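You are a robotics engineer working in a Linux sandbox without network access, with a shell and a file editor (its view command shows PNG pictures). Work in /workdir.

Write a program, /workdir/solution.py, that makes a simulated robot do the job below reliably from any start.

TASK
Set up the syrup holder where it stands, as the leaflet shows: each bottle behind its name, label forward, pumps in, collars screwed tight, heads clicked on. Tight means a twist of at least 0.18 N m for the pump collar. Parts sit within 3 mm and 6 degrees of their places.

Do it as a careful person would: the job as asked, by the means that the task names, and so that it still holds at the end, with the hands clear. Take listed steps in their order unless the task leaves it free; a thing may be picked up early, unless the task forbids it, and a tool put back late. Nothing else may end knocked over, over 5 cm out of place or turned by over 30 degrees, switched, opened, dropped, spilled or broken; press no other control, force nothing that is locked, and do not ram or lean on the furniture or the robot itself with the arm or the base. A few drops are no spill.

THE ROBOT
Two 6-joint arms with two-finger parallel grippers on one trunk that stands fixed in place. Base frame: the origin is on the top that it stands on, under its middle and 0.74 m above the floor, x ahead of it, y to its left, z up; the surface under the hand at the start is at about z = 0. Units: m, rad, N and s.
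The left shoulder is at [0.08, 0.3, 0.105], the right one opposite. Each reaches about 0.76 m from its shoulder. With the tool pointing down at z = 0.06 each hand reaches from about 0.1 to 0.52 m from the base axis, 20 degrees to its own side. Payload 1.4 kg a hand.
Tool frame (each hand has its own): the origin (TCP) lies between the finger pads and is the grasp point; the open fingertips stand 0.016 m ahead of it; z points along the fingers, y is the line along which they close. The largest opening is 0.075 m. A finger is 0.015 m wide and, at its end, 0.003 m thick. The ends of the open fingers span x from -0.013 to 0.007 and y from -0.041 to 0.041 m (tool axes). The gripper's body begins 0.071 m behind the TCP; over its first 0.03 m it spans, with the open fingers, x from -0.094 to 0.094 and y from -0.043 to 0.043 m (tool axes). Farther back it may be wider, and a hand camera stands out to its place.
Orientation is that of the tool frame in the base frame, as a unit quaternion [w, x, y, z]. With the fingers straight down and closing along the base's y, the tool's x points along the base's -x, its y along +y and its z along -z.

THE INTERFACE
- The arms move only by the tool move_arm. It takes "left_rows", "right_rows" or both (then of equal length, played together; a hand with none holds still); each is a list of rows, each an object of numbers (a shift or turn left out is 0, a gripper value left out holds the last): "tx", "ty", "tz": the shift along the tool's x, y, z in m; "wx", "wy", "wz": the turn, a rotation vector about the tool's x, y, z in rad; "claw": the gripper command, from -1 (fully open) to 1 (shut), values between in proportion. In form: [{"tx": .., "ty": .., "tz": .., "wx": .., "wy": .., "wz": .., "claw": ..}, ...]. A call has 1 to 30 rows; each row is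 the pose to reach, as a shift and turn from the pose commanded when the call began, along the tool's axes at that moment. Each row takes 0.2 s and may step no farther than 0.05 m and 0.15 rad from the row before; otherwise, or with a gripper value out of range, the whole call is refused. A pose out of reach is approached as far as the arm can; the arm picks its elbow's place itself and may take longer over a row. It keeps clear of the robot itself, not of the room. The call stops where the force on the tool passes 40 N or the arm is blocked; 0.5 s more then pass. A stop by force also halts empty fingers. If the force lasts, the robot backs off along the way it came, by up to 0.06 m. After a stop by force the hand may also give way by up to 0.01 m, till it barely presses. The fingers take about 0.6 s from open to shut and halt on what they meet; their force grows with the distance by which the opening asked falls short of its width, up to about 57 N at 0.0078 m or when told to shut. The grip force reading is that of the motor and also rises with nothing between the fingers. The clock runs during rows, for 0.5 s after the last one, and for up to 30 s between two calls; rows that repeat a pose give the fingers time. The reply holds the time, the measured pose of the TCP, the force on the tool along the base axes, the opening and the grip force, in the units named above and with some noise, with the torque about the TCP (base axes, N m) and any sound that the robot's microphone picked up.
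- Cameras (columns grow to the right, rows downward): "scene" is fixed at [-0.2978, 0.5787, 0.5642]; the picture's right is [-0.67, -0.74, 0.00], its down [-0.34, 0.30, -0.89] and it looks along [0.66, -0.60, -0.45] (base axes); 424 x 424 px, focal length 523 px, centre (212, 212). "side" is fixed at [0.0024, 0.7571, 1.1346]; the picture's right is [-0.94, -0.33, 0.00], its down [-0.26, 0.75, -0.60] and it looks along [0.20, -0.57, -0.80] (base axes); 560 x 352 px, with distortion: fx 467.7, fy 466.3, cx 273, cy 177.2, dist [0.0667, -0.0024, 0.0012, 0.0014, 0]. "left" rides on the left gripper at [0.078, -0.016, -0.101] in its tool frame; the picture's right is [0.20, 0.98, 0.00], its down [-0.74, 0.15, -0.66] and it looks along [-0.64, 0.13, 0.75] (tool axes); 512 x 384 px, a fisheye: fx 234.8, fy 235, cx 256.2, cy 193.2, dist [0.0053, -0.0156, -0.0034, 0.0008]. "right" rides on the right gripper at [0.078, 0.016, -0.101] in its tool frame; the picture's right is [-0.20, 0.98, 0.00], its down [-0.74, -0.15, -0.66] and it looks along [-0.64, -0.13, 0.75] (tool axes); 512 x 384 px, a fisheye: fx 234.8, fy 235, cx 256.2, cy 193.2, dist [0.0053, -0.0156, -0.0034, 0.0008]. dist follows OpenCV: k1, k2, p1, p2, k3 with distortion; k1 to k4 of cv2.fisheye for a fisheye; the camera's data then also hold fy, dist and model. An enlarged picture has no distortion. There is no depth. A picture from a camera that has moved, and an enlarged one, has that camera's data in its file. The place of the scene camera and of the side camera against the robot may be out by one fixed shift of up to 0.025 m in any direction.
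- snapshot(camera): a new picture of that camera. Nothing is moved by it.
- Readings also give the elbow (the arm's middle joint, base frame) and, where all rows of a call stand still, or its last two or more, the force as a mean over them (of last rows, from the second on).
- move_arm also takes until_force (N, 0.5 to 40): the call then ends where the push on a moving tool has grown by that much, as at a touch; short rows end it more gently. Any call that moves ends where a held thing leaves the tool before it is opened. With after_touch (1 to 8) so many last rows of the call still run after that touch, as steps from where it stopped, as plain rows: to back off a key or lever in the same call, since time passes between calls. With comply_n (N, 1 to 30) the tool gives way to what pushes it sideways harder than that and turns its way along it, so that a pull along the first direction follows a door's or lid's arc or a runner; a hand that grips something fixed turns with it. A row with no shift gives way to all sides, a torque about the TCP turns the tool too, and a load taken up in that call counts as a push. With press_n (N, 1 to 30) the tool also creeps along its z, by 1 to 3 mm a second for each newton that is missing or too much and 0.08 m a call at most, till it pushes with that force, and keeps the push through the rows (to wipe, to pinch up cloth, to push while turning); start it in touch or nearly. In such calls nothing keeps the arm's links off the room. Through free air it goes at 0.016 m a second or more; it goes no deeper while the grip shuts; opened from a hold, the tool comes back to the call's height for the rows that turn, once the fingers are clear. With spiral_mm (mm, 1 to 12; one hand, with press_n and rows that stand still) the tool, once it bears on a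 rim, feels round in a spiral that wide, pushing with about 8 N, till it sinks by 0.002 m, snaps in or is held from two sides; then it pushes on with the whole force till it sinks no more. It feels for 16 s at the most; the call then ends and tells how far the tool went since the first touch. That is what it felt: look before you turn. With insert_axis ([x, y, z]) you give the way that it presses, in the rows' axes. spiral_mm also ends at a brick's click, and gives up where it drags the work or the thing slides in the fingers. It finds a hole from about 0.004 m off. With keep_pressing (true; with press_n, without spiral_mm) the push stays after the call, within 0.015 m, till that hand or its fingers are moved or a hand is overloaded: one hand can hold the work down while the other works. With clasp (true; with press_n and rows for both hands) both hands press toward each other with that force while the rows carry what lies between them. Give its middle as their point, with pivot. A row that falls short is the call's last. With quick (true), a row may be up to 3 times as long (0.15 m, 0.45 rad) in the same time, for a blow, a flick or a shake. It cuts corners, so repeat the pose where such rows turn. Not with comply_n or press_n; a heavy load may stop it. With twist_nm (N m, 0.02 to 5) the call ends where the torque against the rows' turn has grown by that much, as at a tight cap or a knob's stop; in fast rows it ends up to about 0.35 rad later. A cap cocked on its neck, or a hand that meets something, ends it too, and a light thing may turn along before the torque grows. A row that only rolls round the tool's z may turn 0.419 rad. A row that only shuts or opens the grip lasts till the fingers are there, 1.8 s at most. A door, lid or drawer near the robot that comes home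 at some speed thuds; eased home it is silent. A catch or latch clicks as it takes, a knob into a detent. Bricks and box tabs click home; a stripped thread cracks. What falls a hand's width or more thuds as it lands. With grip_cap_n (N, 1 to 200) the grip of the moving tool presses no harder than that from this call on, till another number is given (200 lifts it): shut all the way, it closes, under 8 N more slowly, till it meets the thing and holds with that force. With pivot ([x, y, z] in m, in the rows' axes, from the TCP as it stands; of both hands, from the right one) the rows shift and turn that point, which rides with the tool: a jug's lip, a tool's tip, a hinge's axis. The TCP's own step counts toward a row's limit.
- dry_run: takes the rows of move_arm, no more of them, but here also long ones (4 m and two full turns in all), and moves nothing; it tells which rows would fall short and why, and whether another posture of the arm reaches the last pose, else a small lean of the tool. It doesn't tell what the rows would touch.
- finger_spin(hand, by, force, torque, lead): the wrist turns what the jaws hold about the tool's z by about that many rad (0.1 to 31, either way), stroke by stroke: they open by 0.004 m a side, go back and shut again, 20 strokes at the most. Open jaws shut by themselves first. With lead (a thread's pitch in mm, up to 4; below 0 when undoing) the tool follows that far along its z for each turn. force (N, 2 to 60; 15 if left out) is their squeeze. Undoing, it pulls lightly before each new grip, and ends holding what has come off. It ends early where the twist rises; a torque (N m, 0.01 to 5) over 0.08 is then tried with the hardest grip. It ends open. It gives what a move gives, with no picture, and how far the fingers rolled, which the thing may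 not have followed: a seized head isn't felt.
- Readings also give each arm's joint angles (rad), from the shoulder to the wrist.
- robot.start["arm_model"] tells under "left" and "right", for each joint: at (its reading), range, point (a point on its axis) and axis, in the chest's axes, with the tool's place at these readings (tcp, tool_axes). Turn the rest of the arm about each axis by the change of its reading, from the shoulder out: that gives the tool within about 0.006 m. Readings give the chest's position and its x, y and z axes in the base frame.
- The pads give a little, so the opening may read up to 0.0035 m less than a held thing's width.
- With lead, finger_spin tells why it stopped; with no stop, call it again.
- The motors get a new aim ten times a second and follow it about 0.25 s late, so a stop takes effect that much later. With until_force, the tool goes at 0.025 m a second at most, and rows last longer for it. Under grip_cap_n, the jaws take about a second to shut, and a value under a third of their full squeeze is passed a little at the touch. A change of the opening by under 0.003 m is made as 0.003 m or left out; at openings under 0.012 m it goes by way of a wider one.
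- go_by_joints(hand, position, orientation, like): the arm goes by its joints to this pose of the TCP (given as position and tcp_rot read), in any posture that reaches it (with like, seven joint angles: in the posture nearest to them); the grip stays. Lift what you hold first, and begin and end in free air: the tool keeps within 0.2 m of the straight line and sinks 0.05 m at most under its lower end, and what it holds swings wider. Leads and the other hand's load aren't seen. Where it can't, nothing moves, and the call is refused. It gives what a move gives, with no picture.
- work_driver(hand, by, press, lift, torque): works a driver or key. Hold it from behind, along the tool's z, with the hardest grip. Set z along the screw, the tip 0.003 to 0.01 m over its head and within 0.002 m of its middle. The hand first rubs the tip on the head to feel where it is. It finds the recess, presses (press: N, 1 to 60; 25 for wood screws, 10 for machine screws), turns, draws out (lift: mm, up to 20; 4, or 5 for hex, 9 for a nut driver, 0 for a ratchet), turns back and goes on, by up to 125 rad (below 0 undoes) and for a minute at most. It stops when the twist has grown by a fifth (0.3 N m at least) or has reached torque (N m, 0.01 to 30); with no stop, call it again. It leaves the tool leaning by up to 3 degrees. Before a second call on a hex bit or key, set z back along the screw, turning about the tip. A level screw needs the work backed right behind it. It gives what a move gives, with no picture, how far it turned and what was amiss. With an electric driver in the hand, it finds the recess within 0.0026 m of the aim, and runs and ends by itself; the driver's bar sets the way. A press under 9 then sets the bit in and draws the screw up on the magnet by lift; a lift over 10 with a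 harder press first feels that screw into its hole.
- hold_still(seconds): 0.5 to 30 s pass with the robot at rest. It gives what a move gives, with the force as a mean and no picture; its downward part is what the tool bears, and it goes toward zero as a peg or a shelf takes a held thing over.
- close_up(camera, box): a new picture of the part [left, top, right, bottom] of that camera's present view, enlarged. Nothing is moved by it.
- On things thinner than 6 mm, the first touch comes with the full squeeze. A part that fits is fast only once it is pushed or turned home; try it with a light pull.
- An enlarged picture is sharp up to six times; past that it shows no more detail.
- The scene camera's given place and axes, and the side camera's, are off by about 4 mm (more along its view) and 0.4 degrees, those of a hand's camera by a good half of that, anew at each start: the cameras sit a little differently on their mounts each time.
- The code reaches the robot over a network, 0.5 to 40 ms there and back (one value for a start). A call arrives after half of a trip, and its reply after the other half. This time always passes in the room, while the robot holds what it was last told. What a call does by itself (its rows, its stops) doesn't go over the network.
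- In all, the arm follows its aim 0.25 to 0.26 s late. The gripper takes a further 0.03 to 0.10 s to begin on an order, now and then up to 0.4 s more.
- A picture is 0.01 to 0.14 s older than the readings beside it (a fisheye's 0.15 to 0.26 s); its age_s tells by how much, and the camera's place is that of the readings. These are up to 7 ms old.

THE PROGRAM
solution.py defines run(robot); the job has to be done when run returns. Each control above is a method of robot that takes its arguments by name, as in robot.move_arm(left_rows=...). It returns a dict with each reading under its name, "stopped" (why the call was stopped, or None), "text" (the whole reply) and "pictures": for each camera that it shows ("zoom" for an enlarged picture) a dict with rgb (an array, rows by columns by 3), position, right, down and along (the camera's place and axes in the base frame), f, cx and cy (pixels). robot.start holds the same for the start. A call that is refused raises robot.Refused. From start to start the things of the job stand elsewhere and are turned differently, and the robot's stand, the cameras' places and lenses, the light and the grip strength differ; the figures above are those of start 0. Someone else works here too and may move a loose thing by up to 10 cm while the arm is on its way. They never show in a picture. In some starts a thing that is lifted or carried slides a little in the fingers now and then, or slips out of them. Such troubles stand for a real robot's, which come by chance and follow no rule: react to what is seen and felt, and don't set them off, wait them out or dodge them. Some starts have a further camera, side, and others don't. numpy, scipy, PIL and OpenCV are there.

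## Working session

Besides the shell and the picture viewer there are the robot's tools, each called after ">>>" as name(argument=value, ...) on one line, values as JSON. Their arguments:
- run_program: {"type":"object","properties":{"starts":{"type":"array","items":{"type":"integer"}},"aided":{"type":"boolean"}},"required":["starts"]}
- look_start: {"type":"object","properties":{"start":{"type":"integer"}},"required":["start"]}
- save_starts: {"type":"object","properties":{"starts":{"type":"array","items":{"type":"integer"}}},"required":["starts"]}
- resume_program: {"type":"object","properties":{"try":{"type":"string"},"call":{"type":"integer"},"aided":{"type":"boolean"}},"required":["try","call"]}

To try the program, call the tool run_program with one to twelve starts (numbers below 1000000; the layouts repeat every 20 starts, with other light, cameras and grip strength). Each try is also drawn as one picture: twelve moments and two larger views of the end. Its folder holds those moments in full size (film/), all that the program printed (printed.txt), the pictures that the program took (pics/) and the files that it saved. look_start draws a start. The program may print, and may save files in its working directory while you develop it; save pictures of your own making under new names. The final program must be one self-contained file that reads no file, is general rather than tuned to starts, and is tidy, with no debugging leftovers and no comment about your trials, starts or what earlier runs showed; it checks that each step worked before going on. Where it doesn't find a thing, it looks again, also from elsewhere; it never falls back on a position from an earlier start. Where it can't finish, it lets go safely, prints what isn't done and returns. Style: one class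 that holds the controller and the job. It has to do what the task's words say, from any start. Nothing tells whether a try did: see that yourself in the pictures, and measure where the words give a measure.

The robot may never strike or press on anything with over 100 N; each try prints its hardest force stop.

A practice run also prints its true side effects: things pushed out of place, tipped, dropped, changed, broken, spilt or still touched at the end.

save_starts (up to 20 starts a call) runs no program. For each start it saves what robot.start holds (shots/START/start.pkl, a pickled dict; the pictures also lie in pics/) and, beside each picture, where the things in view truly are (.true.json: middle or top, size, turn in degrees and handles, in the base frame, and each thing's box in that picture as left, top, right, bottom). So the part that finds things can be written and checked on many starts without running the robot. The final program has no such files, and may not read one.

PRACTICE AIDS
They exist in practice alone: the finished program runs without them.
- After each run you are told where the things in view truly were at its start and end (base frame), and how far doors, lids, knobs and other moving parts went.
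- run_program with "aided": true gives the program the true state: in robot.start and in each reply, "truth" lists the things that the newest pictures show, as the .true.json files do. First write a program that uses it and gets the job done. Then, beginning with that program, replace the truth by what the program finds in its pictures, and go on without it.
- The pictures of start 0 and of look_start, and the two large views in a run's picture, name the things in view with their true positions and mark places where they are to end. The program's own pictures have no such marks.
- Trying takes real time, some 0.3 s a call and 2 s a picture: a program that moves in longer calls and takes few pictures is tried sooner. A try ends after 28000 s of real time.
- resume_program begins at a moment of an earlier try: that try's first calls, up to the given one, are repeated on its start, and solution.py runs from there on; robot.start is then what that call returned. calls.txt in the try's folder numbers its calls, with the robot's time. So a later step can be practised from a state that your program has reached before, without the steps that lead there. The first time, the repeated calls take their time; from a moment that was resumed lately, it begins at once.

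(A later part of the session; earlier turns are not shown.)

```bash
cd /workdir/dev; wc -l syrup.py; sed -n 1,420p syrup.py
```

```text
1573 syrup.py
"""Sets up the syrup holder: bottles in, pumps in, collars tight, heads on."""
import itertools
from types import SimpleNamespace as Record

import cv2
import numpy as np
from scipy.ndimage import gaussian_filter1d
from scipy.spatial import ConvexHull, cKDTree
from scipy.spatial.transform import Rotation

MM, DEG = 0.001, np.pi / 180
X, Y, Z = np.eye(3)
OTHER = {"left": "right", "right": "left"}
SIDE = {"left": 1, "right": -1}


# ---------------------------------------------------------------- poses

def frame(position=(0, 0, 0), turn=(0, 0, 0)):
    """4 x 4 poses from positions and rotation vectors."""
    position, turn = np.broadcast_arrays(np.array(position, float), np.array(turn, float))
    pose = np.tile(np.eye(4), position.shape[:-1] + (1, 1))
    pose[..., :3, :3] = Rotation.from_rotvec(turn.reshape(-1, 3).copy()).as_matrix().reshape(pose[..., :3, :3].shape)
    pose[..., :3, 3] = position
    return pose


def about(axis, angle):
    return frame(turn=np.multiply.outer(angle, axis))


def rotvec(pose):
    return Rotation.from_matrix(pose[..., :3, :3].reshape(-1, 3, 3)).as_rotvec().reshape(pose.shape[:-2] + (3,))


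def inverse(pose):
    return np.linalg.inv(pose)


def carried(pose, points):
    """The points of a body that has this pose (or each of these poses)."""
    return points @ np.swapaxes(pose[..., :3, :3], -1, -2) + pose[..., None, :3, 3]


def nudged(pose, step):
    """Shifts a pose by step[:3] and turns it about its own origin by step[3:]."""
    step = np.asarray(step, float)
    moved = frame(turn=step[..., 3:]) @ pose
    moved[..., :3, 3] = pose[..., :3, 3] + step[..., :3]
    return moved


def between(start, end):
    """The step that nudges start to end."""
    return np.concatenate([end[..., :3, 3] - start[..., :3, 3], rotvec(end @ inverse(start))], -1)


def raised(pose, height):
    return frame(np.multiply.outer(height, Z)) @ pose


def backed(pose, distance):
    return pose @ frame(np.multiply.outer(distance, -Z))


def leaning(position, azimuth, tilt, roll=0.0):
    """A tool pose whose fingers point down, leaning toward the azimuth; without roll they close level."""
    return frame(position) @ about(Z, azimuth) @ about(X, roll) @ about(Y, np.pi - np.asarray(tilt))


def cross(a, b):
    return a[..., (1, 2, 0)] * b[..., (2, 0, 1)] - a[..., (2, 0, 1)] * b[..., (1, 2, 0)]


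def twists(pose, axes):
    """World twists (6 x 6) of shifts along these axes and of turns about them through the pose's origin."""
    twist = np.zeros((6, 6))
    twist[:3, :3] = twist[3:, 3:] = axes
    twist[:3, 3:] = cross(pose[:3, 3], axes.T).T
    return twist


def grid(xs, ys):
    return np.array([(x, y, 0) for y in ys for x in xs])


def unit(vectors):
    return vectors / np.sqrt(dot(vectors, vectors) + 1e-24)[..., None]


def dot(a, b):
    return np.einsum("...i,...i", a, b)


# ---------------------------------------------------------------- the arms

JOINT_AXES = (Z, Y, Y, Y, X, Z)
LINKS = np.array([(0.02, 0, 0), (0, 0, 0.264), (0, 0, 0.2523), (0, 0, 0.074), (0, 0, 0), (0.044, 0, 0.1663)])
JOINT_RANGE = np.array([(-2.0, -0.75, 0.2, -1.296, -1.4, -2.059), (2.0, 1.9, 2.6, 1.776, 1.4, 2.059)])
USUAL_JOINTS = np.array([0, 0.1, 1.3, 1.3, 0, 0])
JOINT_LAG = 0.15 * DEG  # by which friction keeps a joint behind its command
JOINT_STIFFNESS = np.array([80, 85, 70, 20, 14, 10])
LINK_MASSES = np.array([0, 1.0, 0.9, 0.6, 0, 0.5])
# How far an arm may be from its readings: zero, play, sag and scale of each joint,
# then the foot's pose, the tool's pose, and a rest that changes with the posture.
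ARM_DOUBT = np.r_[[1.8 * DEG] * 6, [0.25 * DEG] * 6, [0.2 * DEG] * 6, [0.3 * DEG] * 6, [3 * MM] * 3, [0.8 * DEG] * 3,
                  [2 * MM] * 3, [1 * DEG] * 3, [0.8 * MM] * 3, [0.2 * DEG] * 3]


def chain(foot, joints):
    """The frame at the end of each link; the last one is the tool."""
    frames = [foot]
    for k, (axis, link) in enumerate(zip(JOINT_AXES, LINKS)):
        frames.append(frames[-1] @ about(axis, joints[..., k]) @ frame(link))
    return np.stack(frames[1:], -3)


def joints_for(foot, tool):
    """Joint angles for tool poses; out of reach, the elbow comes out straight."""
    tool = inverse(foot) @ tool
    wrist = tool[..., :3, 3] - tool[..., :3, :3] @ LINKS[5]
    swing = np.arctan2(wrist[..., 1], wrist[..., 0])
    local = about(Z, -swing) @ tool
    pitch = np.arctan2(local[..., 0, 2], local[..., 2, 2]) % (2 * np.pi)
    out = np.hypot(wrist[..., 0], wrist[..., 1]) - LINKS[0, 0] - LINKS[3, 2] * np.sin(pitch)
    up = wrist[..., 2] - LINKS[3, 2] * np.cos(pitch)
    upper, fore = LINKS[1:3, 2]
    elbow = np.arccos(np.clip((out ** 2 + up ** 2 - upper ** 2 - fore ** 2) / (2 * upper * fore), -1, 1))
    shoulder = np.arctan2(out, up) - np.arctan2(fore * np.sin(elbow), upper + fore * np.cos(elbow))
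    return np.stack([swing, shoulder, elbow, pitch - shoulder - elbow, -np.arcsin(np.clip(local[..., 1, 2], -1, 1)),
                     np.arctan2(local[..., 1, 0], local[..., 1, 1])], -1)


def slack(joints):
    """The least angle by which any joint is inside its range."""
    return np.minimum(joints - JOINT_RANGE[0], JOINT_RANGE[1] - joints).min(-1)


# ---------------------------------------------------------------- shapes
# A shape is a list of convex solids. A tint weighs log red, green and blue so that
# the sum is greater inside the solid's outline than outside; ANY takes any contrast.

DARK, LIGHT, ANY = (-0.33, -0.33, -0.33), (0.33, 0.33, 0.33), (0, 0, 0)
GREY, YELLOW = (-0.7, 0.1, 0.9), (0.6, 0.4, -1.0)
# Log red and log blue over green of each syrup, against grey; its name is printed in the same hue.
FLAVOURS = {"vanilla": (0.09, -0.21), "caramel": (0.11, -0.035), "mint": (-0.14, -0.15)}


def marks(a, b, face, back, outward, tint):
    """Sample points of an edge: place, direction, the two faces' normals, the way out, the tint."""
    length = np.linalg.norm(b - a)
    count = max(1, round(length / np.clip(length / 12, 3 * MM, 12 * MM)))
    return np.array([[a + (b - a) * (k + 0.5) / count, (b - a) / length, face, back, outward, tint]
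                     for k in range(count)], float)


def solid(corners, tint=None, opaque=True):
    """A convex solid from its corners in mm; with a tint, its outline is looked for."""
    corners = np.array(corners, float) * MM
    hull = ConvexHull(corners)
    normals, edges, skin = hull.equations[:, :3], [np.zeros((0, 6, 3))], []
    radius = np.linalg.norm(corners - corners.mean(0), axis=1).max()
    for i, triangle in enumerate(hull.simplices):
        a, b, c = corners[triangle]
        n = int(np.ceil(max(map(np.linalg.norm, (b - a, c - b, a - c))) / max(8 * MM, radius / 4)))
        skin += [a + (b - a) * u / n + (c - a) * v / n for u in range(n + 1) for v in range(n + 1 - u)]
        for k, j in enumerate(hull.neighbors[i]):
            if tint and j > i and normals[i] @ normals[j] < 0.999:
                edges.append(marks(*corners[np.delete(triangle, k)], normals[i], normals[j],
                                   normals[i] + normals[j], tint))
    return Record(planes=np.unique(hull.equations.round(6), axis=0), corners=corners, edges=np.concatenate(edges),
                  middle=corners.mean(0), radius=radius, skin=np.array(skin), tint=tint, opaque=opaque)


def patch(corners, normal, tint):
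    """A flat, convex patch of colour that shows from one side."""
    corners = np.array(corners, float) * MM
    edges = [marks(a, b, normal, 0 * normal, unit(a + b - 2 * corners.mean(0)), tint)
             for a, b in zip(corners, np.roll(corners, 1, 0))]
    return Record(planes=None, edges=np.concatenate(edges), tint=tint)


def rim(corners, tint):
    """The near edges of a level face, where it meets the sides below it."""
    edges = patch(corners, Z, tint).edges
    edges[:, 3] = -unit(cross(edges[:, 1], Z) * dot(cross(edges[:, 1], Z), edges[:, 4])[:, None])
    return Record(planes=None, edges=edges)


def ring(radius, z, half=0):
    """Corners of a level circle, or of a square with corners of that radius."""
    angles = (np.arange(24) + 0.5) * np.pi / 12
    way = np.c_[np.cos(angles), np.sin(angles)]
    return np.c_[1.004 * radius * way + max(half - radius, 0) * np.sign(way), np.full(24, z)]


def lathed(*stations):
    return np.vstack([ring(*station) for station in stations])


def block(xs, ys, zs):
    return [(x, y, z) for x in xs for y in ys for z in zs]


def plate(x, ys, zs):
    return [(x, ys[0], zs[0]), (x, ys[1], zs[0]), (x, ys[1], zs[1]), (x, ys[0], zs[1])]


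def shape(*parts):
    solids = [part for part in parts if part.planes is not None]
    skin = np.vstack([part.corners for part in solids] + [part.skin for part in solids])
    cells = np.where(np.arange(len(skin)) < sum(len(part.corners) for part in solids), 4 * MM, 8 * MM)
    _, sparse = np.unique(np.c_[np.round(skin / cells[:, None]), cells], axis=0, return_index=True)
    return Record(solids=solids, edges=np.concatenate([part.edges for part in parts]), skin=skin[sparse])


POCKETS = (75 * MM, 0.0, -75 * MM)
BOARD_TOP, POCKET_FLOOR, HOLDER_TOP, BOTTLE_TOP = 8 * MM, 8 * MM, 34 * MM, 130 * MM
COLLAR_SEAT, THREAD_LENGTH, THREAD_TURN = 118.5 * MM, 7 * MM, 720 * DEG
STEM_TOP, HEAD_DEPTH = 41 * MM, 12 * MM
TIGHT = 0.3  # N m; the job asks for 0.18, and the torque is only roughly known
RACK_HOLES = [(90 * MM, y * MM, 126 * MM) for y in (-62, -127, -192)]
BOARD = shape(solid(block((-145, 145), (-230, 230), (-8, 0)), opaque=False),
              patch([(-145, -230, 0), (145, -230, 0), (145, 230, 0), (-145, 230, 0)], Z, GREY))
RACK = shape(solid(block((68, 112), (-224, -30), (118, 126))), solid(block((68, 112), (-224, -216), (0, 118))),
             solid(block((68, 112), (-38, -30), (0, 118))))
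LEAFLET_ROOM = shape(solid(block((160, 400), (-700, -90), (-8, 280)), opaque=False))
SHOULDERS = shape(*[solid(lathed((104, 0), (104, 186)) + (80, side * 300, 0)) for side in (1, -1)])  # for the cameras
ROOM = shape(*[solid(lathed((64, 0), (64, 160)) + (80, side * 300, 0), opaque=False) for side in (1, -1)],
             *[solid(block((-100, 700), (side * 520, side * 900), (0, 200)), opaque=False) for side in (1, -1)],
             solid(lathed((70, 0), (70, 700)), opaque=False))
HOLDER = shape(solid(block((-36, 36), (-113, 113), (4, 34)), DARK),
               *[patch(ring(0, 34.4, 27.5)[::6] + (0, y / MM, 0), Z, DARK) for y in POCKETS],
               *[patch(plate(-36.4, (y / MM - 31.4, y / MM + 31.4), (12, 29.6)), -X, LIGHT) for y in POCKETS])
LABEL = patch(plate(-26.4, (-20, 20), (41, 80.9)), -X, LIGHT)
BOTTLE = shape(solid(lathed((5, 2, 24.3), (5, 96, 24.3)), ANY), rim(ring(5, 96, 24.3), LIGHT),
               solid(lathed((6, 0, 26), (6, 96, 26), (10, 102, 23.5), (13.7, 112)), opaque=False),
               solid(lathed((13.7, 112), (13.7, 130)), opaque=False))
LABELLED_BOTTLE = Record(solids=BOTTLE.solids, skin=BOTTLE.skin, edges=np.concatenate([BOTTLE.edges, LABEL.edges]))
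PUMP = shape(solid(lathed((3, -121), (3, -46)), ANY), solid(lathed((3, -46), (7.4, -40), (7.4, 0)), ANY),
             solid(lathed((13.6, 0), (13.6, 2.7)), ANY), solid(lathed((7.9, 2.7), (7.9, 19.5), (6.3, 21)), DARK),
             solid(lathed((4.5, 21), (4.5, 41)), ANY), patch(ring(4.2, 41.1), Z, LIGHT))
COLLAR = shape(solid(lathed((18.3, 0), (18.3, 14), (17.6, 18)), YELLOW), patch(ring(8.7, 18.1), Z, DARK))
HEAD = shape(solid(lathed((12, 0), (12, 11)), DARK), solid(lathed((14, 11.5), (14, 19.5), (12.3, 22)), DARK),
             solid([(x, y, z + 17) for x in (-13, -39) for y, z, _ in ring(3.4, 0)[::2]], DARK),
             solid([(x + 0.85 * u, y, z - 0.53 * u) for x, z in ((-37, 16.5), (-41.7, 9.3))
                    for u, y, _ in ring(3.4, 0)[::2]], DARK))
# Sections of a finger from its tip: z, the x of its back, the y of its inner and outer face.
FINGER_SECTIONS = ((16, -4.6, 0, 2.8), (-11, -28, 0.8, 7.6), (-34, -49, 2.3, 17))
FINGERS = {side: shape(*[solid([(x, side * y, z) for z, back, *ys in pair for x in (7, back) for y in ys], DARK)
                         for pair in zip(FINGER_SECTIONS, FINGER_SECTIONS[1:])],
                       solid(np.multiply(block((7, -94), (5, 25), (-62, -52)) + block((7, -49), (3, 17), (-34,))
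                                         + [(-94, 7, -40), (-94, 22, -40), (-33, 5, -13)], (1, side, 1))))
           for side in (1, -1)}
PALM = shape(solid(block((-94, 8), (-55, 55), (-88, -56))), solid(lathed((31, -88), (31, -200)) - (44, 0, 0)))
CAMERA = shape(solid(block((-13, 13), (-13, 13), (-26, -1))))
STALK = shape(solid(block((-20, -19), (-7, 7), (-135, -118)) + block((82, 83), (-20, 20), (-120, -106)), opaque=False))
FOREARM = MM * lathed(*[(40, z) for z in range(-280, 41, 40)])[::3]
PINCH = frame((-2 * MM, 0, 11 * MM))  # the point between the pads that goes on a thing's axis
# For each kind: the radius where it is held and the height of that place; the tool's tilts and the best of them;
# how far off its turn may be when first found; its play in its seat (mm and degrees); and the stages in which it
# goes there (mm): the height over the seat, the point of its axis that leads, and how well that has to be lined up.
GRIPS = {"bottle": Record(radius=13.7 * MM, height=122 * MM, tilts=np.arange(-6, 43, 8), tilt=26, turn=15,
                          play=(1, 1, 0.2, 0.1, 0.1, 2), stages=((34, 0, 1), (14, 0, 9)), lift=46 * MM, mass=0.35),
         "pump": Record(radius=7.9 * MM, height=16.5 * MM, tilts=np.arange(30, 49, 6), tilt=39, turn=0,
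                        play=(0.8, 0.8, 0.3, 0.5, 0.5, 0), lift=133 * MM, mass=0,
                        stages=((128, -121, 3), (105, 0, 30), (52, -40, 1.5), (14, 0, 1))),
         "collar": Record(radius=18.3 * MM, height=11.5 * MM, tilts=np.arange(-16, 34, 7), tilt=19, turn=0,
                          play=(0.7, 0.7, 1.5, 2, 2, 0), stages=((43, 0, 1.5), (11, 3, 0.7)), lift=57 * MM, mass=0),
         "head": Record(radius=14 * MM, height=15 * MM, tilts=np.arange(-9, 48, 7), tilt=19, turn=15,
                        play=(1, 1, 0.5, 0.5, 0.5, 3), stages=((5, 0, 1.2),), lift=18 * MM, mass=0)}
AZIMUTHS = np.arange(36) * 10 * DEG
STANDOFF = 40 * MM
EMPTY, COLLAR_OPENING, WIDEST = 3 * MM, 49 * MM, 75 * MM  # openings of the fingers
# Where the left hand sees the table, and where it rests (x, y, z, azimuth, tilt); the right hand's are mirrored.
VIEWPOINTS = ((0.21, 0.22, 0.225, -45, 28), (0.34, 0.25, 0.225, -55, 30), (0.225, 0.10, 0.235, -20, 34))
REST = (0.27, 0.33, 0.225, -20, 36)


def moved(edges, pose):
    return np.hstack([carried(pose, edges[:, :1]), edges[:, 1:5] @ pose[:3, :3].T, edges[:, 5:]])


def showing(edges, eye):
    """Which edge points lie on an outline as seen from the eye (or each eye), in the shape's frame."""
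    front = eye @ edges[:, 2].T - dot(edges[:, 2], edges[:, 0])
    back = eye @ edges[:, 3].T - dot(edges[:, 3], edges[:, 0])
    grazing = 0.2 * np.linalg.norm(eye - edges[:, 0].mean(0), axis=-1, keepdims=True) * ~edges[:, 3].any(1)
    return (front > grazing) != (back > 0)


def pierces(part, starts, ends, margins):
    """Which segments, given in the solid's frame, pass within their margins of it."""
    a, b = (points @ part.planes[:, :3].T + part.planes[:, 3] - margins[:, None] for points in (starts, ends))
    crossing = a / np.where(a == b, 1e-12, a - b)
    enters = np.where(a > 0, np.where(b > 0, 2, crossing), 0).max(1)
    return enters < np.where((a <= 0) & (b > 0), crossing, 1).min(1)


def gaps(points, things):
    """For each row of points, the least distance to any of these things, up to 0.05 m."""
    least = np.full(len(points), 0.05)
    low, high = points.min(1) - 0.05, points.max(1) + 0.05
    for thing in things:
        for part in thing.shape.solids:
            corners = carried(thing.world, part.corners)
            rows = np.nonzero(((corners.max(0) > low) & (corners.min(0) < high)).all(1))[0]
            near = (points[rows] > corners.min(0) - 0.05) & (points[rows] < corners.max(0) + 0.05)
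            which, k = np.nonzero(near.all(2))
            local = carried(inverse(thing.world), points[rows[which], k])
            np.minimum.at(least, rows[which], (local @ part.planes[:, :3].T + part.planes[:, 3]).max(1))
    return least


# ---------------------------------------------------------------- pictures

def pixels(view, points):
    """Where points in the camera's frame show; pixel centres lie at whole numbers."""
    x, y, z = np.moveaxis(points, -1, 0)
    if view.fisheye is None:
        scale = 1 / np.maximum(z, 1e-3)
    else:
        radius = np.hypot(x, y) + 1e-9
        angle = np.minimum(np.arctan2(radius, z), 1.5)
        scale = angle * np.polyval(np.array([*view.fisheye[::-1], 1], angle.dtype), angle * angle) / radius
    return np.stack([x * scale, y * scale], -1) * view.focal + view.centre


def framed(view, at, border=4):
    size = np.array(view.image.shape[1::-1])
    inside = ((at > border) & (at < size - border)).all(-1)
    if view.fisheye is not None:
        inside &= dot(at - size / 2, at - size / 2) < (size[0] / 2 - border - 4) ** 2
    return inside


def colours(view, at):
    """Log colours at these pixels."""
    flat = np.resize(np.clip(at, -9, 999).astype(np.float32), (at.size // 1024 + 1, 512, 2))
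    found = cv2.remap(view.image, flat, None, cv2.INTER_LINEAR, borderMode=cv2.BORDER_REPLICATE)
    return found.reshape(-1, 3)[:at.size // 2].reshape(at.shape[:-1] + (3,))


def hues(colour):
    return colour[..., ::2] - colour[..., 1:2]


def tinted(change, tint):
    """How strongly a change of log colour is the one that the tint expects."""
    return np.where(tint.any(-1), dot(change, tint), np.abs(change).mean(-1))


def nearest_edges(view, at, normal, tint, window):
    """Offset along each normal of the best edge within its window, and that edge's strength."""
    reach = int(window.max()) + 4
    steps = np.arange(-reach, reach + 1.0)
    line = at[:, None] + steps[:, None] * normal[:, None]
    aside = normal[:, None, ::-1] * (1.5, -1.5)
    profile = (colours(view, line - aside) + colours(view, line) + colours(view, line + aside)) / 3
    slope = tinted(-gaussian_filter1d(profile, 0.9, axis=1, order=1, mode="nearest"), tint[:, None])
    before, peak, after = slope[:, :-2], slope[:, 1:-1], slope[:, 2:]
    offset = steps[1:-1] + np.clip(0.5 * (before - after) / np.minimum(before - 2 * peak + after, -1e-9), -1, 1)
    valid = (peak > before) & (peak >= after) & (abs(offset) < window[:, None]) & framed(view, line[:, 1:-1], 1)
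    best = np.argmax(valid * np.maximum(peak, 0) ** 0.7 * np.exp(-(offset / window[:, None]) ** 2), axis=1)
    rows = np.arange(len(at))
    return offset[rows, best], (peak * valid)[rows, best]


def contrast(view, edges, poses, reach):
    """For each pose of a shape, the mean contrast across its outline, and the share of that which is in sight."""
    local = inverse(view.pose) @ poses
    which, k = np.nonzero(showing(edges, inverse(local)[:, :3, 3]))
    vectors = np.dstack([edges[:, (0, 1, 4)], np.tile((1, 0, 0), (len(edges), 1))]).reshape(-1, 4)
    turned = np.float32(local[:, :3] @ vectors.T)
    point, along, outward = np.moveaxis(turned.reshape(len(poses), 3, -1, 3)[which, :, k], -1, 0)
    across = unit(cross(along, point))
    across *= float(reach) * np.sign(dot(across, outward))[:, None]
    inner, outer = pixels(view, point - across), pixels(view, point + across)
    seen = framed(view, inner) & framed(view, outer)
    seen[seen] = ~view.covered[tuple(outer[seen].astype(int).T[::-1])]
    change = colours(view, inner[seen]) - colours(view, outer[seen])
    value = np.tanh(tinted(change, edges[k[seen], 5]) / 0.4) - 0.05
    sums = [np.bincount(which[seen], weights, len(poses)) for weights in (value, None)]
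    return sums / (np.bincount(which, None, len(poses)) + 3)


class SyrupStation:
    """The controller and the job.

    One Kalman filter holds the errors of both arms, the mounts of the hand cameras and the poses of
    all parts, each relative to what it stands on, sits in or is held by. Outlines in the hand cameras'
    pictures correct it, and all moves are planned for where the fingers truly are.
    """

    def __init__(self, robot):
        self.robot = robot
        self.random = np.random.default_rng(0)
        self.cov = np.zeros((0, 0))
        self.things, self.arms = [], {}
        start = robot.start
        for hand in OTHER:
            points = np.array(start["arm_model"][hand]["point"]) + start["chest position"]
            self.arms[hand] = Record(hand=hand, foot=frame((*points[0, :2], points[1, 2])), joints=USUAL_JOINTS,
                                     play=np.zeros(6), load=0.0, error=0 * ARM_DOUBT, at=self.slots(ARM_DOUBT),
                                     parent=None, held=None, aim=None, shelf=None, fingers={})
        self.note(start)
        for hand, arm in self.arms.items():
            picture = start["pictures"][hand]
            axes = Rotation.from_matrix(np.transpose([picture[key] for key in ("right", "down", "along")]))
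            mount = inverse(arm.read) @ frame(picture["position"], axes.as_rotvec())
            arm.camera = self.add("camera", CAMERA, arm, mount, (2.5, 2.5, 2.5, 0.25, 0.25, 0.25))
            arm.fingers = {side: self.add("finger", FINGERS[side], arm) for side in FINGERS}
            arm.parts = [arm.camera, self.add("palm", PALM, arm), self.add("stalk", STALK, arm), *arm.fingers.values()]
        self.add("room", ROOM, None)
        self.board = self.add("board", BOARD, None, frame((0.33, 0, BOARD_TOP)), (50, 70, 1, 0.1, 0.1, 8))
        self.holder = self.add("holder", HOLDER, self.board, np.eye(4), (50, 50, 0.3, 0.1, 0.1, 5))
        self.rack = self.add("rack", RACK, self.board)
        self.add("rack", LEAFLET_ROOM, self.board)
        self.pumps = [self.add("pump", PUMP, self.rack, frame(hole), GRIPS["pump"].play) for hole in RACK_HOLES]
        self.bottles, self.collars, self.heads = ([self.add(kind, form, self.board) for _ in POCKETS] for kind, form
```

```bash
cd /workdir/dev; sed -n 420,800p syrup.py
```

```text
        self.bottles, self.collars, self.heads = ([self.add(kind, form, self.board) for _ in POCKETS] for kind, form
                                                  in (("bottle", BOTTLE), ("collar", COLLAR), ("head", HEAD)))
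        for bottle, flavour in zip(self.bottles, FLAVOURS):
            bottle.name, bottle.faces = flavour, np.zeros(4)
        for thing in self.things:
            thing.lost = self.standing(thing) and thing is not self.holder
        self.names = np.zeros((3, 3))
        self.places = [Record(y=y, bottle=None, pump=None, collar=None, head=None, turned=0.0, done=0) for y in POCKETS]
        self.troubles, self.disturbed, self.tried = 0, False, []

    # ------------------------------------------------------------ the filter

    def slots(self, doubt):
        size = len(self.cov)
        self.cov = np.pad(self.cov, (0, len(doubt)))
        self.cov[size:, size:] = np.diag(doubt ** 2)
        return slice(size, len(self.cov))

    def add(self, kind, form, parent, pose=np.eye(4), doubt=(0,) * 6):
        thing = Record(at=self.slots(np.zeros(6)), kind=kind, name=kind, shape=form, match=0.0, seen=0, lost=False)
        self.things.append(thing)
        self.attach(thing, parent, pose, doubt)
        return thing

    def attach(self, thing, parent, pose, doubt):
        """Gives a thing a new pose in a parent's frame, known within the doubt (mm and degrees)."""
        thing.parent, thing.pose, thing.home = parent, pose, (pose, doubt)
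        self.cov[thing.at] = self.cov[:, thing.at] = 0
        self.loosen(thing, doubt)
        self.update()

    def loosen(self, thing, doubt):
        """Adds doubt (mm and degrees) to a thing's pose, or to the changing rest of an arm's error."""
        last, spread = slice(thing.at.stop - 6, thing.at.stop), np.diag(np.repeat((MM, DEG), 3) * doubt)
        if any(thing is arm.held for arm in self.arms.values()):  # it turns about where it is held
            spread = twists(frame(PINCH[:3, 3] - thing.pose[:3, 3]), np.eye(3)) @ spread
        self.cov[last, last] += spread @ spread.T

    def unsettle(self, thing):
        """Allows that a thing has shifted: in a seat to anywhere within its play, elsewhere by a little."""
        if thing.parent is self.board:
            self.loosen(thing, (4, 4, 0, 0, 0, GRIPS[thing.kind].turn))
        elif self.standing(thing):
            self.attach(thing, thing.parent, *thing.home)
        else:
            self.hold(thing.parent, thing, (3, 0.4, 3, 1.5, 6, 1.5))

    def hold(self, arm, thing, doubt):
        """Puts a thing into a hand's frame, squared up by the flat pads."""
        place = frame(GRIPS[thing.kind].height * Z)
        pinch = inverse(arm.world) @ thing.world @ place
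        pinch = nudged(pinch, np.r_[-pinch[1, 3] * Y, cross(Y, pinch[:3, 2]) * pinch[1, 2]])
        self.attach(thing, arm, pinch @ inverse(place), doubt)

    def observe(self, thing, pose, doubt):
        """Corrects the filter by a thing's place and turn on its parent, measured within the doubt."""
        rows = thing.at.start + np.array([0, 1, 5])
        gain = self.cov[:, rows] @ np.linalg.inv(self.cov[np.ix_(rows, rows)] + np.diag(doubt) ** 2)
        self.cov -= gain @ self.cov[rows]
        self.shift(gain @ between(thing.pose, pose)[[0, 1, 5]])

    def joint_terms(self, arm, joints, play):
        """What the zero, play, sag and scale of each joint are multiplied by."""
        frames = chain(arm.foot, joints)
        ends = frames[..., :3, 3]
        pivots = ends - np.einsum("...kij,kj->...ki", frames[..., :3, :3], LINKS)
        axes = np.einsum("...kij,kj->...ki", frames[..., :3, :3], JOINT_AXES)
        weights = 9.8 * np.triu(np.ones((6, 6))) * (LINK_MASSES + arm.load * np.eye(6)[5])
        torque = dot(cross(weights @ ends - weights.sum(1)[:, None] * pivots, -Z), axes)
        return np.stack(np.broadcast_arrays(1.0, play, torque, joints - USUAL_JOINTS), -2)

    def update(self):
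        """Works out each world pose, and the twist that it makes when the filter's state changes."""
        for arm in self.arms.values():
            terms = self.joint_terms(arm, arm.joints, arm.play)
            at_foot, at_tool, rest = arm.error[24:].reshape(3, 6)
            foot = nudged(arm.foot, at_foot)
            frames = chain(foot, arm.joints + (terms * arm.error[:24].reshape(4, 6)).sum(0))
            arm.world = nudged(frames[-1] @ frame(at_tool[:3], at_tool[3:]), rest)
            axes = np.einsum("kij,kj->ki", frames[:, :3, :3], JOINT_AXES)
            joints = np.hstack([cross(np.vstack([foot[:3, 3], frames[:-1, :3, 3]]), axes), axes]).T
            arm.moves = np.zeros((6, len(self.cov)))
            arm.moves[:, arm.at] = np.hstack([joints * term for term in terms] + [
                twists(foot, np.eye(3)), twists(arm.world, arm.world[:3, :3]), twists(arm.world, np.eye(3))])
            for side, finger in arm.fingers.items():
                finger.pose = frame(side * arm.width / 2 * Y)
        for thing in sorted(self.things, key=lambda thing: len(self.lineage(thing))):
            base = thing.parent.world if thing.parent else np.eye(4)
            thing.world = base @ thing.pose
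            thing.moves = thing.parent.moves.copy() if thing.parent else np.zeros((6, len(self.cov)))
            thing.moves[:, thing.at] = twists(thing.world, base[:3, :3])

    def lineage(self, thing):
        return [thing] + self.lineage(thing.parent) if thing else []

    def shift(self, step):
        for arm in self.arms.values():
            arm.error = arm.error + step[arm.at]
        for thing in self.things:
            thing.pose = nudged(thing.pose, step[thing.at])
        self.update()

    def note(self, reply):
        """Takes in a reply's readings. What was known of an arm's rest error fades as it moves."""
        self.reply = reply
        for hand, arm in self.arms.items():
            w, *xyz = reply[hand + "_tcp_rot"]
            arm.read = frame(reply[hand + "_position"], Rotation.from_quat([*xyz, w]).as_rotvec())
            arm.width = reply[hand + "_gripper_width"]
            joints = joints_for(arm.foot, arm.read)
            kept = np.exp(-np.linalg.norm(joints - arm.joints) / 0.4)
            rest = slice(arm.at.stop - 6, arm.at.stop)
            self.cov[rest] *= kept
            self.cov[:, rest] *= kept
            self.cov[rest, rest] += (1 - kept ** 2) * np.diag(ARM_DOUBT[-6:] ** 2)
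            arm.error[-6:] *= kept
            arm.joints = joints
        self.update()

    # ------------------------------------------------------------ seeing

    def picture(self, arm, target=None, radius=0.05):
        """A whole picture of a hand's camera, or a close-up of a ball round the target."""
        if target is None:
            taken = self.robot.snapshot(camera=arm.hand)["pictures"][arm.hand]
        else:
            point = carried(inverse(arm.camera.world), target[None])[0]
            half = np.clip(arm.lens.focal[0] * radius / np.linalg.norm(point), 45, 100)
            size = np.array(arm.lens.image.shape[1::-1])
            middle = np.clip(pixels(arm.lens, point), half + 2, size - half - 2)
            box = [int(side) for side in (*(middle - half), *(middle + half))]
            taken = self.robot.close_up(camera=arm.hand, box=box)["pictures"]["zoom"]
        view = Record(arm=arm, pose=arm.camera.world, fisheye=taken["dist"] if target is None else None,
                      focal=np.array([taken["f"], taken.get("fy", taken["f"])]),
                      centre=np.array([taken["cx"], taken["cy"]]) - 0.5,
                      image=cv2.GaussianBlur(np.log(taken["rgb"].astype(np.float32) + 20), (0, 0), 0.6))
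        covered = np.zeros(view.image.shape[:2], np.uint8)
        for thing in (arm.parts[1], *arm.fingers.values()):
            for part in thing.shape.solids:
                points = carried(inverse(view.pose) @ thing.world, part.skin)
                at = pixels(view, points[points[:, 2] > 0.01])
                if len(at):
                    cv2.fillConvexPoly(covered, cv2.convexHull(np.int32(at)), 1)
        view.covered = cv2.dilate(covered, np.ones((7, 7))) > 0
        if target is None:
            arm.lens = view
        return view

    def outline(self, view, things):
        """The edge points of these things that should show in a view: their owners and their data."""
        eye, owners, edges = view.pose[:3, 3], [], []
        for number, thing in enumerate(things):
            own = moved(thing.shape.edges, thing.world)
            visible = showing(own, eye) & framed(view, pixels(view, carried(inverse(view.pose), own[:, 0])))
            owners.append(np.full(visible.sum(), number))
            edges.append(thing.shape.edges[visible])
        owners, edges = np.concatenate(owners), np.concatenate(edges)
        points = carried(np.array([thing.world for thing in things])[owners], edges[:, :1])[:, 0]
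        way = unit(eye - points)
        hidden, dark = np.zeros(len(points), bool), (edges[:, 5] == DARK).all(1)
        for thing in self.things:
            own = owners == (things.index(thing) if thing in things else -1)
            for part in thing.shape.solids:
                if part.opaque and not thing.lost and thing is not view.arm.camera:
                    middle = carried(thing.world, part.middle[None])[0] - eye
                    k = np.nonzero(middle @ middle - (way @ middle) ** 2 < (part.radius + 2 * MM) ** 2)[0]
                    if len(k):  # a dark outline also vanishes before something dark
                        offsets = np.where(dark[k] & (part.tint == DARK), -0.15, np.where(own[k], 0, 4 * MM))
                        local = carried(inverse(thing.world), np.vstack([points[k] + way[k] * offsets[:, None], eye]))
                        hidden[k] |= pierces(part, local[:-1], local[-1:], np.where(own[k], -0.3, 1.5) * MM)
        return owners[~hidden], edges[~hidden]

    def sightings(self, view, things, owners, edges, widest):
        """Finds the edge points in a view: their offsets in pixels, and how these follow the filter's state."""
        to_camera = inverse(view.pose)
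        worlds = np.array([thing.world for thing in things])[owners]
        points = carried(worlds, edges[:, :1])[:, 0]
        at = pixels(view, carried(to_camera, points))
        slope = (pixels(view, carried(to_camera, points[:, None] + 1e-5 * np.eye(3))) - at[:, None]) / 1e-5
        along, outward = np.einsum("nij,naj->ani", worlds[:, :3, :3], edges[:, (1, 4)])
        normal = unit(np.einsum("ni,nij->nj", along, slope))[:, ::-1] * (1, -1)
        gain = np.einsum("nij,nj->ni", slope, normal)
        sign = np.sign(dot(gain, outward))[:, None]
        normal, gain = normal * sign, gain * sign
        moves = np.array([thing.moves - view.arm.camera.moves for thing in things])
        rows = np.einsum("ni,nik->nk", np.hstack([gain, cross(points, gain)]), moves[owners])
        noise = np.hypot(0.4, 0.2 * MM * np.linalg.norm(gain, axis=1))
        window = np.maximum(np.minimum(3 * np.sqrt(dot(rows @ self.cov, rows)), widest), 0) + 3 * noise
        offset, strength = nearest_edges(view, at, normal, edges[:, 5], window)
        weight = np.clip((strength - 0.012) / 0.03, 0, 1) / noise ** 2
        weight *= np.minimum(1, 25 / np.maximum(np.bincount(owners, strength > 0.02), 1))[owners]
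        return Record(owners=owners, rows=rows, offset=offset, weight=weight, noise=noise, window=window, at=at,
                      normal=normal, strength=strength)

    def fit(self, view, things, start=None, widest=25, least=0.0):
        """Corrects the filter by the things' outlines, unless less than the least share of them matches."""
        size = len(self.cov)
        prior = np.pad(self.cov, (0, len(things)))
        prior[size:, size:] = 0.5 ** 2 * np.eye(len(things))  # each outline may show swollen or shrunk
        total = np.pad(np.zeros(size) if start is None else start, (0, len(things)))
        self.shift(total)
        for stage in range(5):
            view.pose = view.arm.camera.world
            if stage % 2 == 0:
                owners, edges = self.outline(view, things)
            if not len(owners):
                break
            seen = self.sightings(view, things, owners, edges, widest * 0.45 ** stage)
            rows = np.hstack([seen.rows, np.eye(len(things))[owners]])
            wanted = seen.offset + seen.rows @ total[:size]
            before, spread = total, prior @ rows.T
            for scale in (0.8, 0.55, 0.4):
                weight = seen.weight / (1 + ((wanted - rows @ total) / (scale * seen.window + seen.noise)) ** 2) ** 2
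                system = np.eye(len(prior)) + spread @ (weight[:, None] * rows)
                total = np.linalg.solve(system, spread @ (weight * wanted))
            self.shift(total - before)
        matched = np.zeros(0, bool)
        if len(owners):
            matched = (seen.strength > 0.02) & (abs(wanted - rows @ total) < 2.5 * seen.noise)
            view.found, view.matched = seen, matched
        for number, thing in enumerate(things):
            thing.seen = np.sum(owners == number)
            thing.match = matched[owners == number].sum() / max(thing.seen, 1)
        view.share = matched.sum() / max(len(matched), 1)
        if view.share > least:
            after = np.linalg.solve(system, prior)[:size, :size]
            self.cov = (after + after.T) / 2
        else:
            self.shift(-total)
        view.pose = view.arm.camera.world
        return view.share > least

    def likeness(self, views, edges, poses, reach, points=100):
        """How well a shape's outline fits at each pose, in the views that have it in sight."""
        stride = showing(edges, carried(inverse(poses[0]), views[0].pose[None, :3, 3])[0]).sum() / points
        edges = edges[np.arange(len(edges)) * 0.618 % 1 * stride < 1]
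        total, sight = sum(contrast(view, edges, poses, reach) for view in views)
        return total / (0.6 * sight + 0.4 * len(views))

    def refine(self, views, edges, pose, spread, reach, draws=300):
        """The best pose near a given one. The spread turns unit random numbers into nudges."""
        best, scatter = np.zeros((1, spread.shape[1])), 1.3 * np.eye(spread.shape[1])
        for stage in range(7):
            count = draws * (3 if stage == 0 else 1)
            tried = np.vstack([best, np.resize(best, (count, len(scatter)))
                               + self.random.standard_normal((count, len(scatter))) @ scatter.T])
            scores = self.likeness(views, edges, nudged(pose, tried @ spread.T), max(reach * 0.62 ** stage, 2.5 * MM))
            best = tried[np.argsort(0.004 * dot(tried, tried) - scores)[:draws // 12]]
            scatter = np.linalg.cholesky(0.5 * np.cov(best.T) + 0.1 * scatter @ scatter.T)
        return best[0], scores.max()

    def guess(self, view, things):
        """A step of the filter's state that lays the things' outlines on a view, however unsure the first one is."""
        view.pose, first = view.arm.camera.world, things[0]
        follows = np.linalg.solve(twists(first.world, np.eye(3)), first.moves - view.arm.camera.moves)
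        spread = np.linalg.cholesky(follows @ self.cov @ follows.T + 1e-12 * np.eye(6))
        edges = np.concatenate([moved(thing.shape.edges, inverse(first.world) @ thing.world) for thing in things])
        edges = edges[framed(view, pixels(view, carried(inverse(view.pose) @ first.world, edges[:, 0])), -80)]
        reach = np.clip(np.linalg.norm(spread[:3]), 4 * MM, 20 * MM)
        best, _ = self.refine([view], edges, first.world, spread, reach, round(40 * reach / MM))
        return self.cov @ follows.T @ np.linalg.solve(spread.T, best)

    def look(self, arm, target=None, radius=0.06):
        """Takes a picture and corrects the filter by all that shows in it."""
        view, other = self.picture(arm, target, radius), self.arms[OTHER[arm.hand]]
        self.fit(view, list(arm.fingers.values()), least=0.4)
        for thing in self.things:
            thing.seen = thing.match = 0
            if thing.parent is self.board and thing.kind != "rack":
                self.loosen(thing, (0.1, 0.1, 0.03, 0.01, 0.01, 0.1))
        known = [thing for thing in self.things if len(thing.shape.edges) and not thing.lost
                 and (thing.kind != "finger" or thing.parent is other and other.held)]
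        sure = [thing for thing in known if thing is self.board or self.doubt(thing) < 2.5 * MM]
        view.good = bool(sure) and self.align(view, sure)
        for thing in known:
            if thing not in sure:
                view.good |= self.rematch(view, thing)
            elif target is not None and thing.kind in GRIPS and thing is not other.held:
                points, match = (15, 0.75) if thing is arm.held else (40, 0.65)
                if thing.seen > points and thing.match < match:
                    self.rematch(view, thing, shifted=True)
            if view.good and thing.parent is self.board and thing.seen > 35 and thing.match < 0.2:
                self.disturbed = True
        view.anchor = self.holder if self.board.lost else self.board
        view.local = inverse(view.anchor.world) @ view.pose
        if view.good and target is not None:
            self.read_names(view)
            for bottle in self.bottles:
                self.read_label(view, bottle)
        return view

    def align(self, view, things):
        """Fits a view; if that matches poorly, also on the idea that the arm is farther off than was thought."""
        if self.fit(view, things, least=0.62):
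            return True
        share, cov, beyond = view.share, self.cov.copy(), [thing for thing in things if thing is not view.arm.held]
        if sum(thing.seen for thing in beyond) > 40:
            self.loosen(view.arm, (3, 3, 3, 1, 1, 1))
            if self.fit(view, things, self.guess(view, beyond), widest=8, least=max(share + 0.08, 0.4)):
                return True
            self.cov = cov
        return self.fit(view, things, least=0.45)

    def doubt(self, thing):
        return np.sqrt(abs(np.diag(self.cov)[thing.at][:3]).max())

    def rematch(self, view, thing, shifted=False):
        """Searches for a thing near its place, and keeps what is found if that matches better."""
        before = self.cov.copy(), thing.pose, thing.match
        if shifted:
            self.unsettle(thing)
        if len(self.outline(view, [thing])[0]) > 15 and self.fit(
                view, [thing], self.guess(view, [thing]), widest=8, least=max(thing.match + 0.1, 0.45)):
            return True
        self.cov, thing.pose, thing.match = before
        self.update()
        return False

    def standing(self, thing):
        return self.lineage(thing)[-1] is self.board

    def read_names(self, view):
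        """Gathers the hue of the print on each of the holder's name plates."""
        eye = carried(inverse(self.holder.world), view.pose[None, :3, 3])[0]
        spots = np.array([[(-36.4 * MM, y + u, z) for u in np.linspace(-0.026, 0.026, 40) for z in (0.019, 0.022)]
                          for y in POCKETS])
        at = pixels(view, carried(inverse(view.pose) @ self.holder.world, spots))
        if framed(view, at).all() and unit(eye - spots[1, 0])[0] < -0.15 and self.holder.match > 0.6:
            self.names += hues(colours(view, at)).mean(1) @ unit(np.array(list(FLAVOURS.values()))).T

    def read_label(self, view, bottle):
        """Gathers for each face of a bottle whether the top and the bottom of the label's white field show on it."""
        if bottle.lost or bottle.seen < 25 or bottle.match < 0.4 or bottle.shape is LABELLED_BOTTLE:
            return
        spots = MM * np.array([[(-26.4, y, z) for y in range(-16, 17, 2)] for z in (78, 44, 84, 38)])
        for face in range(4):
            ghost = Record(at=None, shape=LABEL, world=bottle.world @ about(Z, face * np.pi / 2))
            if len(self.outline(view, [ghost])[0]) > 0.5 * len(LABEL.edges):
                blue = colours(view, pixels(view, carried(inverse(view.pose) @ ghost.world, spots)))[..., 2]
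                bottle.faces[face] += np.median(blue[:2] - blue[2:], axis=1).min().clip(0, 0.3) - 0.05

    def face_labels(self):
        """Turns each bottle's frame to the face on which its label is, or is likeliest to be."""
        for bottle in self.bottles:
            face = np.argmax(bottle.faces)
            bottle.pose, bottle.faces = bottle.pose @ about(Z, face * np.pi / 2), np.roll(bottle.faces, -face)
            bottle.shape = LABELLED_BOTTLE if bottle.faces[0] > 0.12 else BOTTLE
        self.update()

    def painted(self, view, flavour):
        """A view in which only what has this syrup's colour is light."""
        spots = grid(np.linspace(-0.14, 0.14, 15), np.linspace(-0.22, 0.22, 21))
        at = pixels(view, carried(inverse(view.pose) @ self.board.world, spots))
        grey = np.median(hues(colours(view, at))[framed(view, at)], axis=0)
        off = (cv2.GaussianBlur(hues(view.image), (0, 0), 1) - grey - FLAVOURS[flavour]) / (0.05, 0.08)
        return Record(**{**vars(view), "image": np.dstack([np.exp(-dot(off, off)).astype(np.float32)] * 3)})

    def find(self, thing, views):
        """Searches the views for the board, or for a loose thing on or beside it."""
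        for view in views:
            view.pose = view.anchor.world @ view.local
        spots = grid(np.arange(-0.24, 0.24, 0.008), np.arange(-0.34, 0.34, 0.008))
        edges, coarse_views = thing.shape.edges, views
        if thing is self.board:
            poses, turns, coarse = self.holder.world @ frame(spots[::3] / 1.5), np.arange(-20, 21, 4), edges
        else:
            spots[:, 2] = -BOARD_TOP * (abs(spots[:, :2]) > (0.145, 0.23)).any(1)
            poses, turns = self.board.world @ frame(spots), np.arange(0, 360, 10)
            others = [other for other in self.obstacles(thing) if other is not self.board]
            poses = poses[gaps(raised(poses, 16 * MM)[:, None, :3, 3], others) > GRIPS[thing.kind].radius - 3 * MM]
            coarse = np.concatenate([part.edges for part in thing.shape.solids[:2]])
        if thing.kind == "bottle":
            coarse_views, coarse[:, 5] = [self.painted(view, thing.name) for view in views], LIGHT
        scores = self.likeness(coarse_views, coarse, poses, 7 * MM, 120 if thing is self.board else 24)
        poses = poses[np.argmax(scores)] @ about(Z, turns * DEG)
        pose = poses[np.argmax(self.likeness(views, edges, poses, 4 * MM))]
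        spread = np.diag([4 * MM, 4 * MM, 0, 0, 0, 12 * DEG])[:, (0, 1, 5)]
        pose = nudged(pose, spread @ self.refine(views, edges, pose, spread, 5 * MM, 120)[0])
        thing.lost = scores.max() < 0.1
        if thing is self.board:
            if not thing.lost:
```

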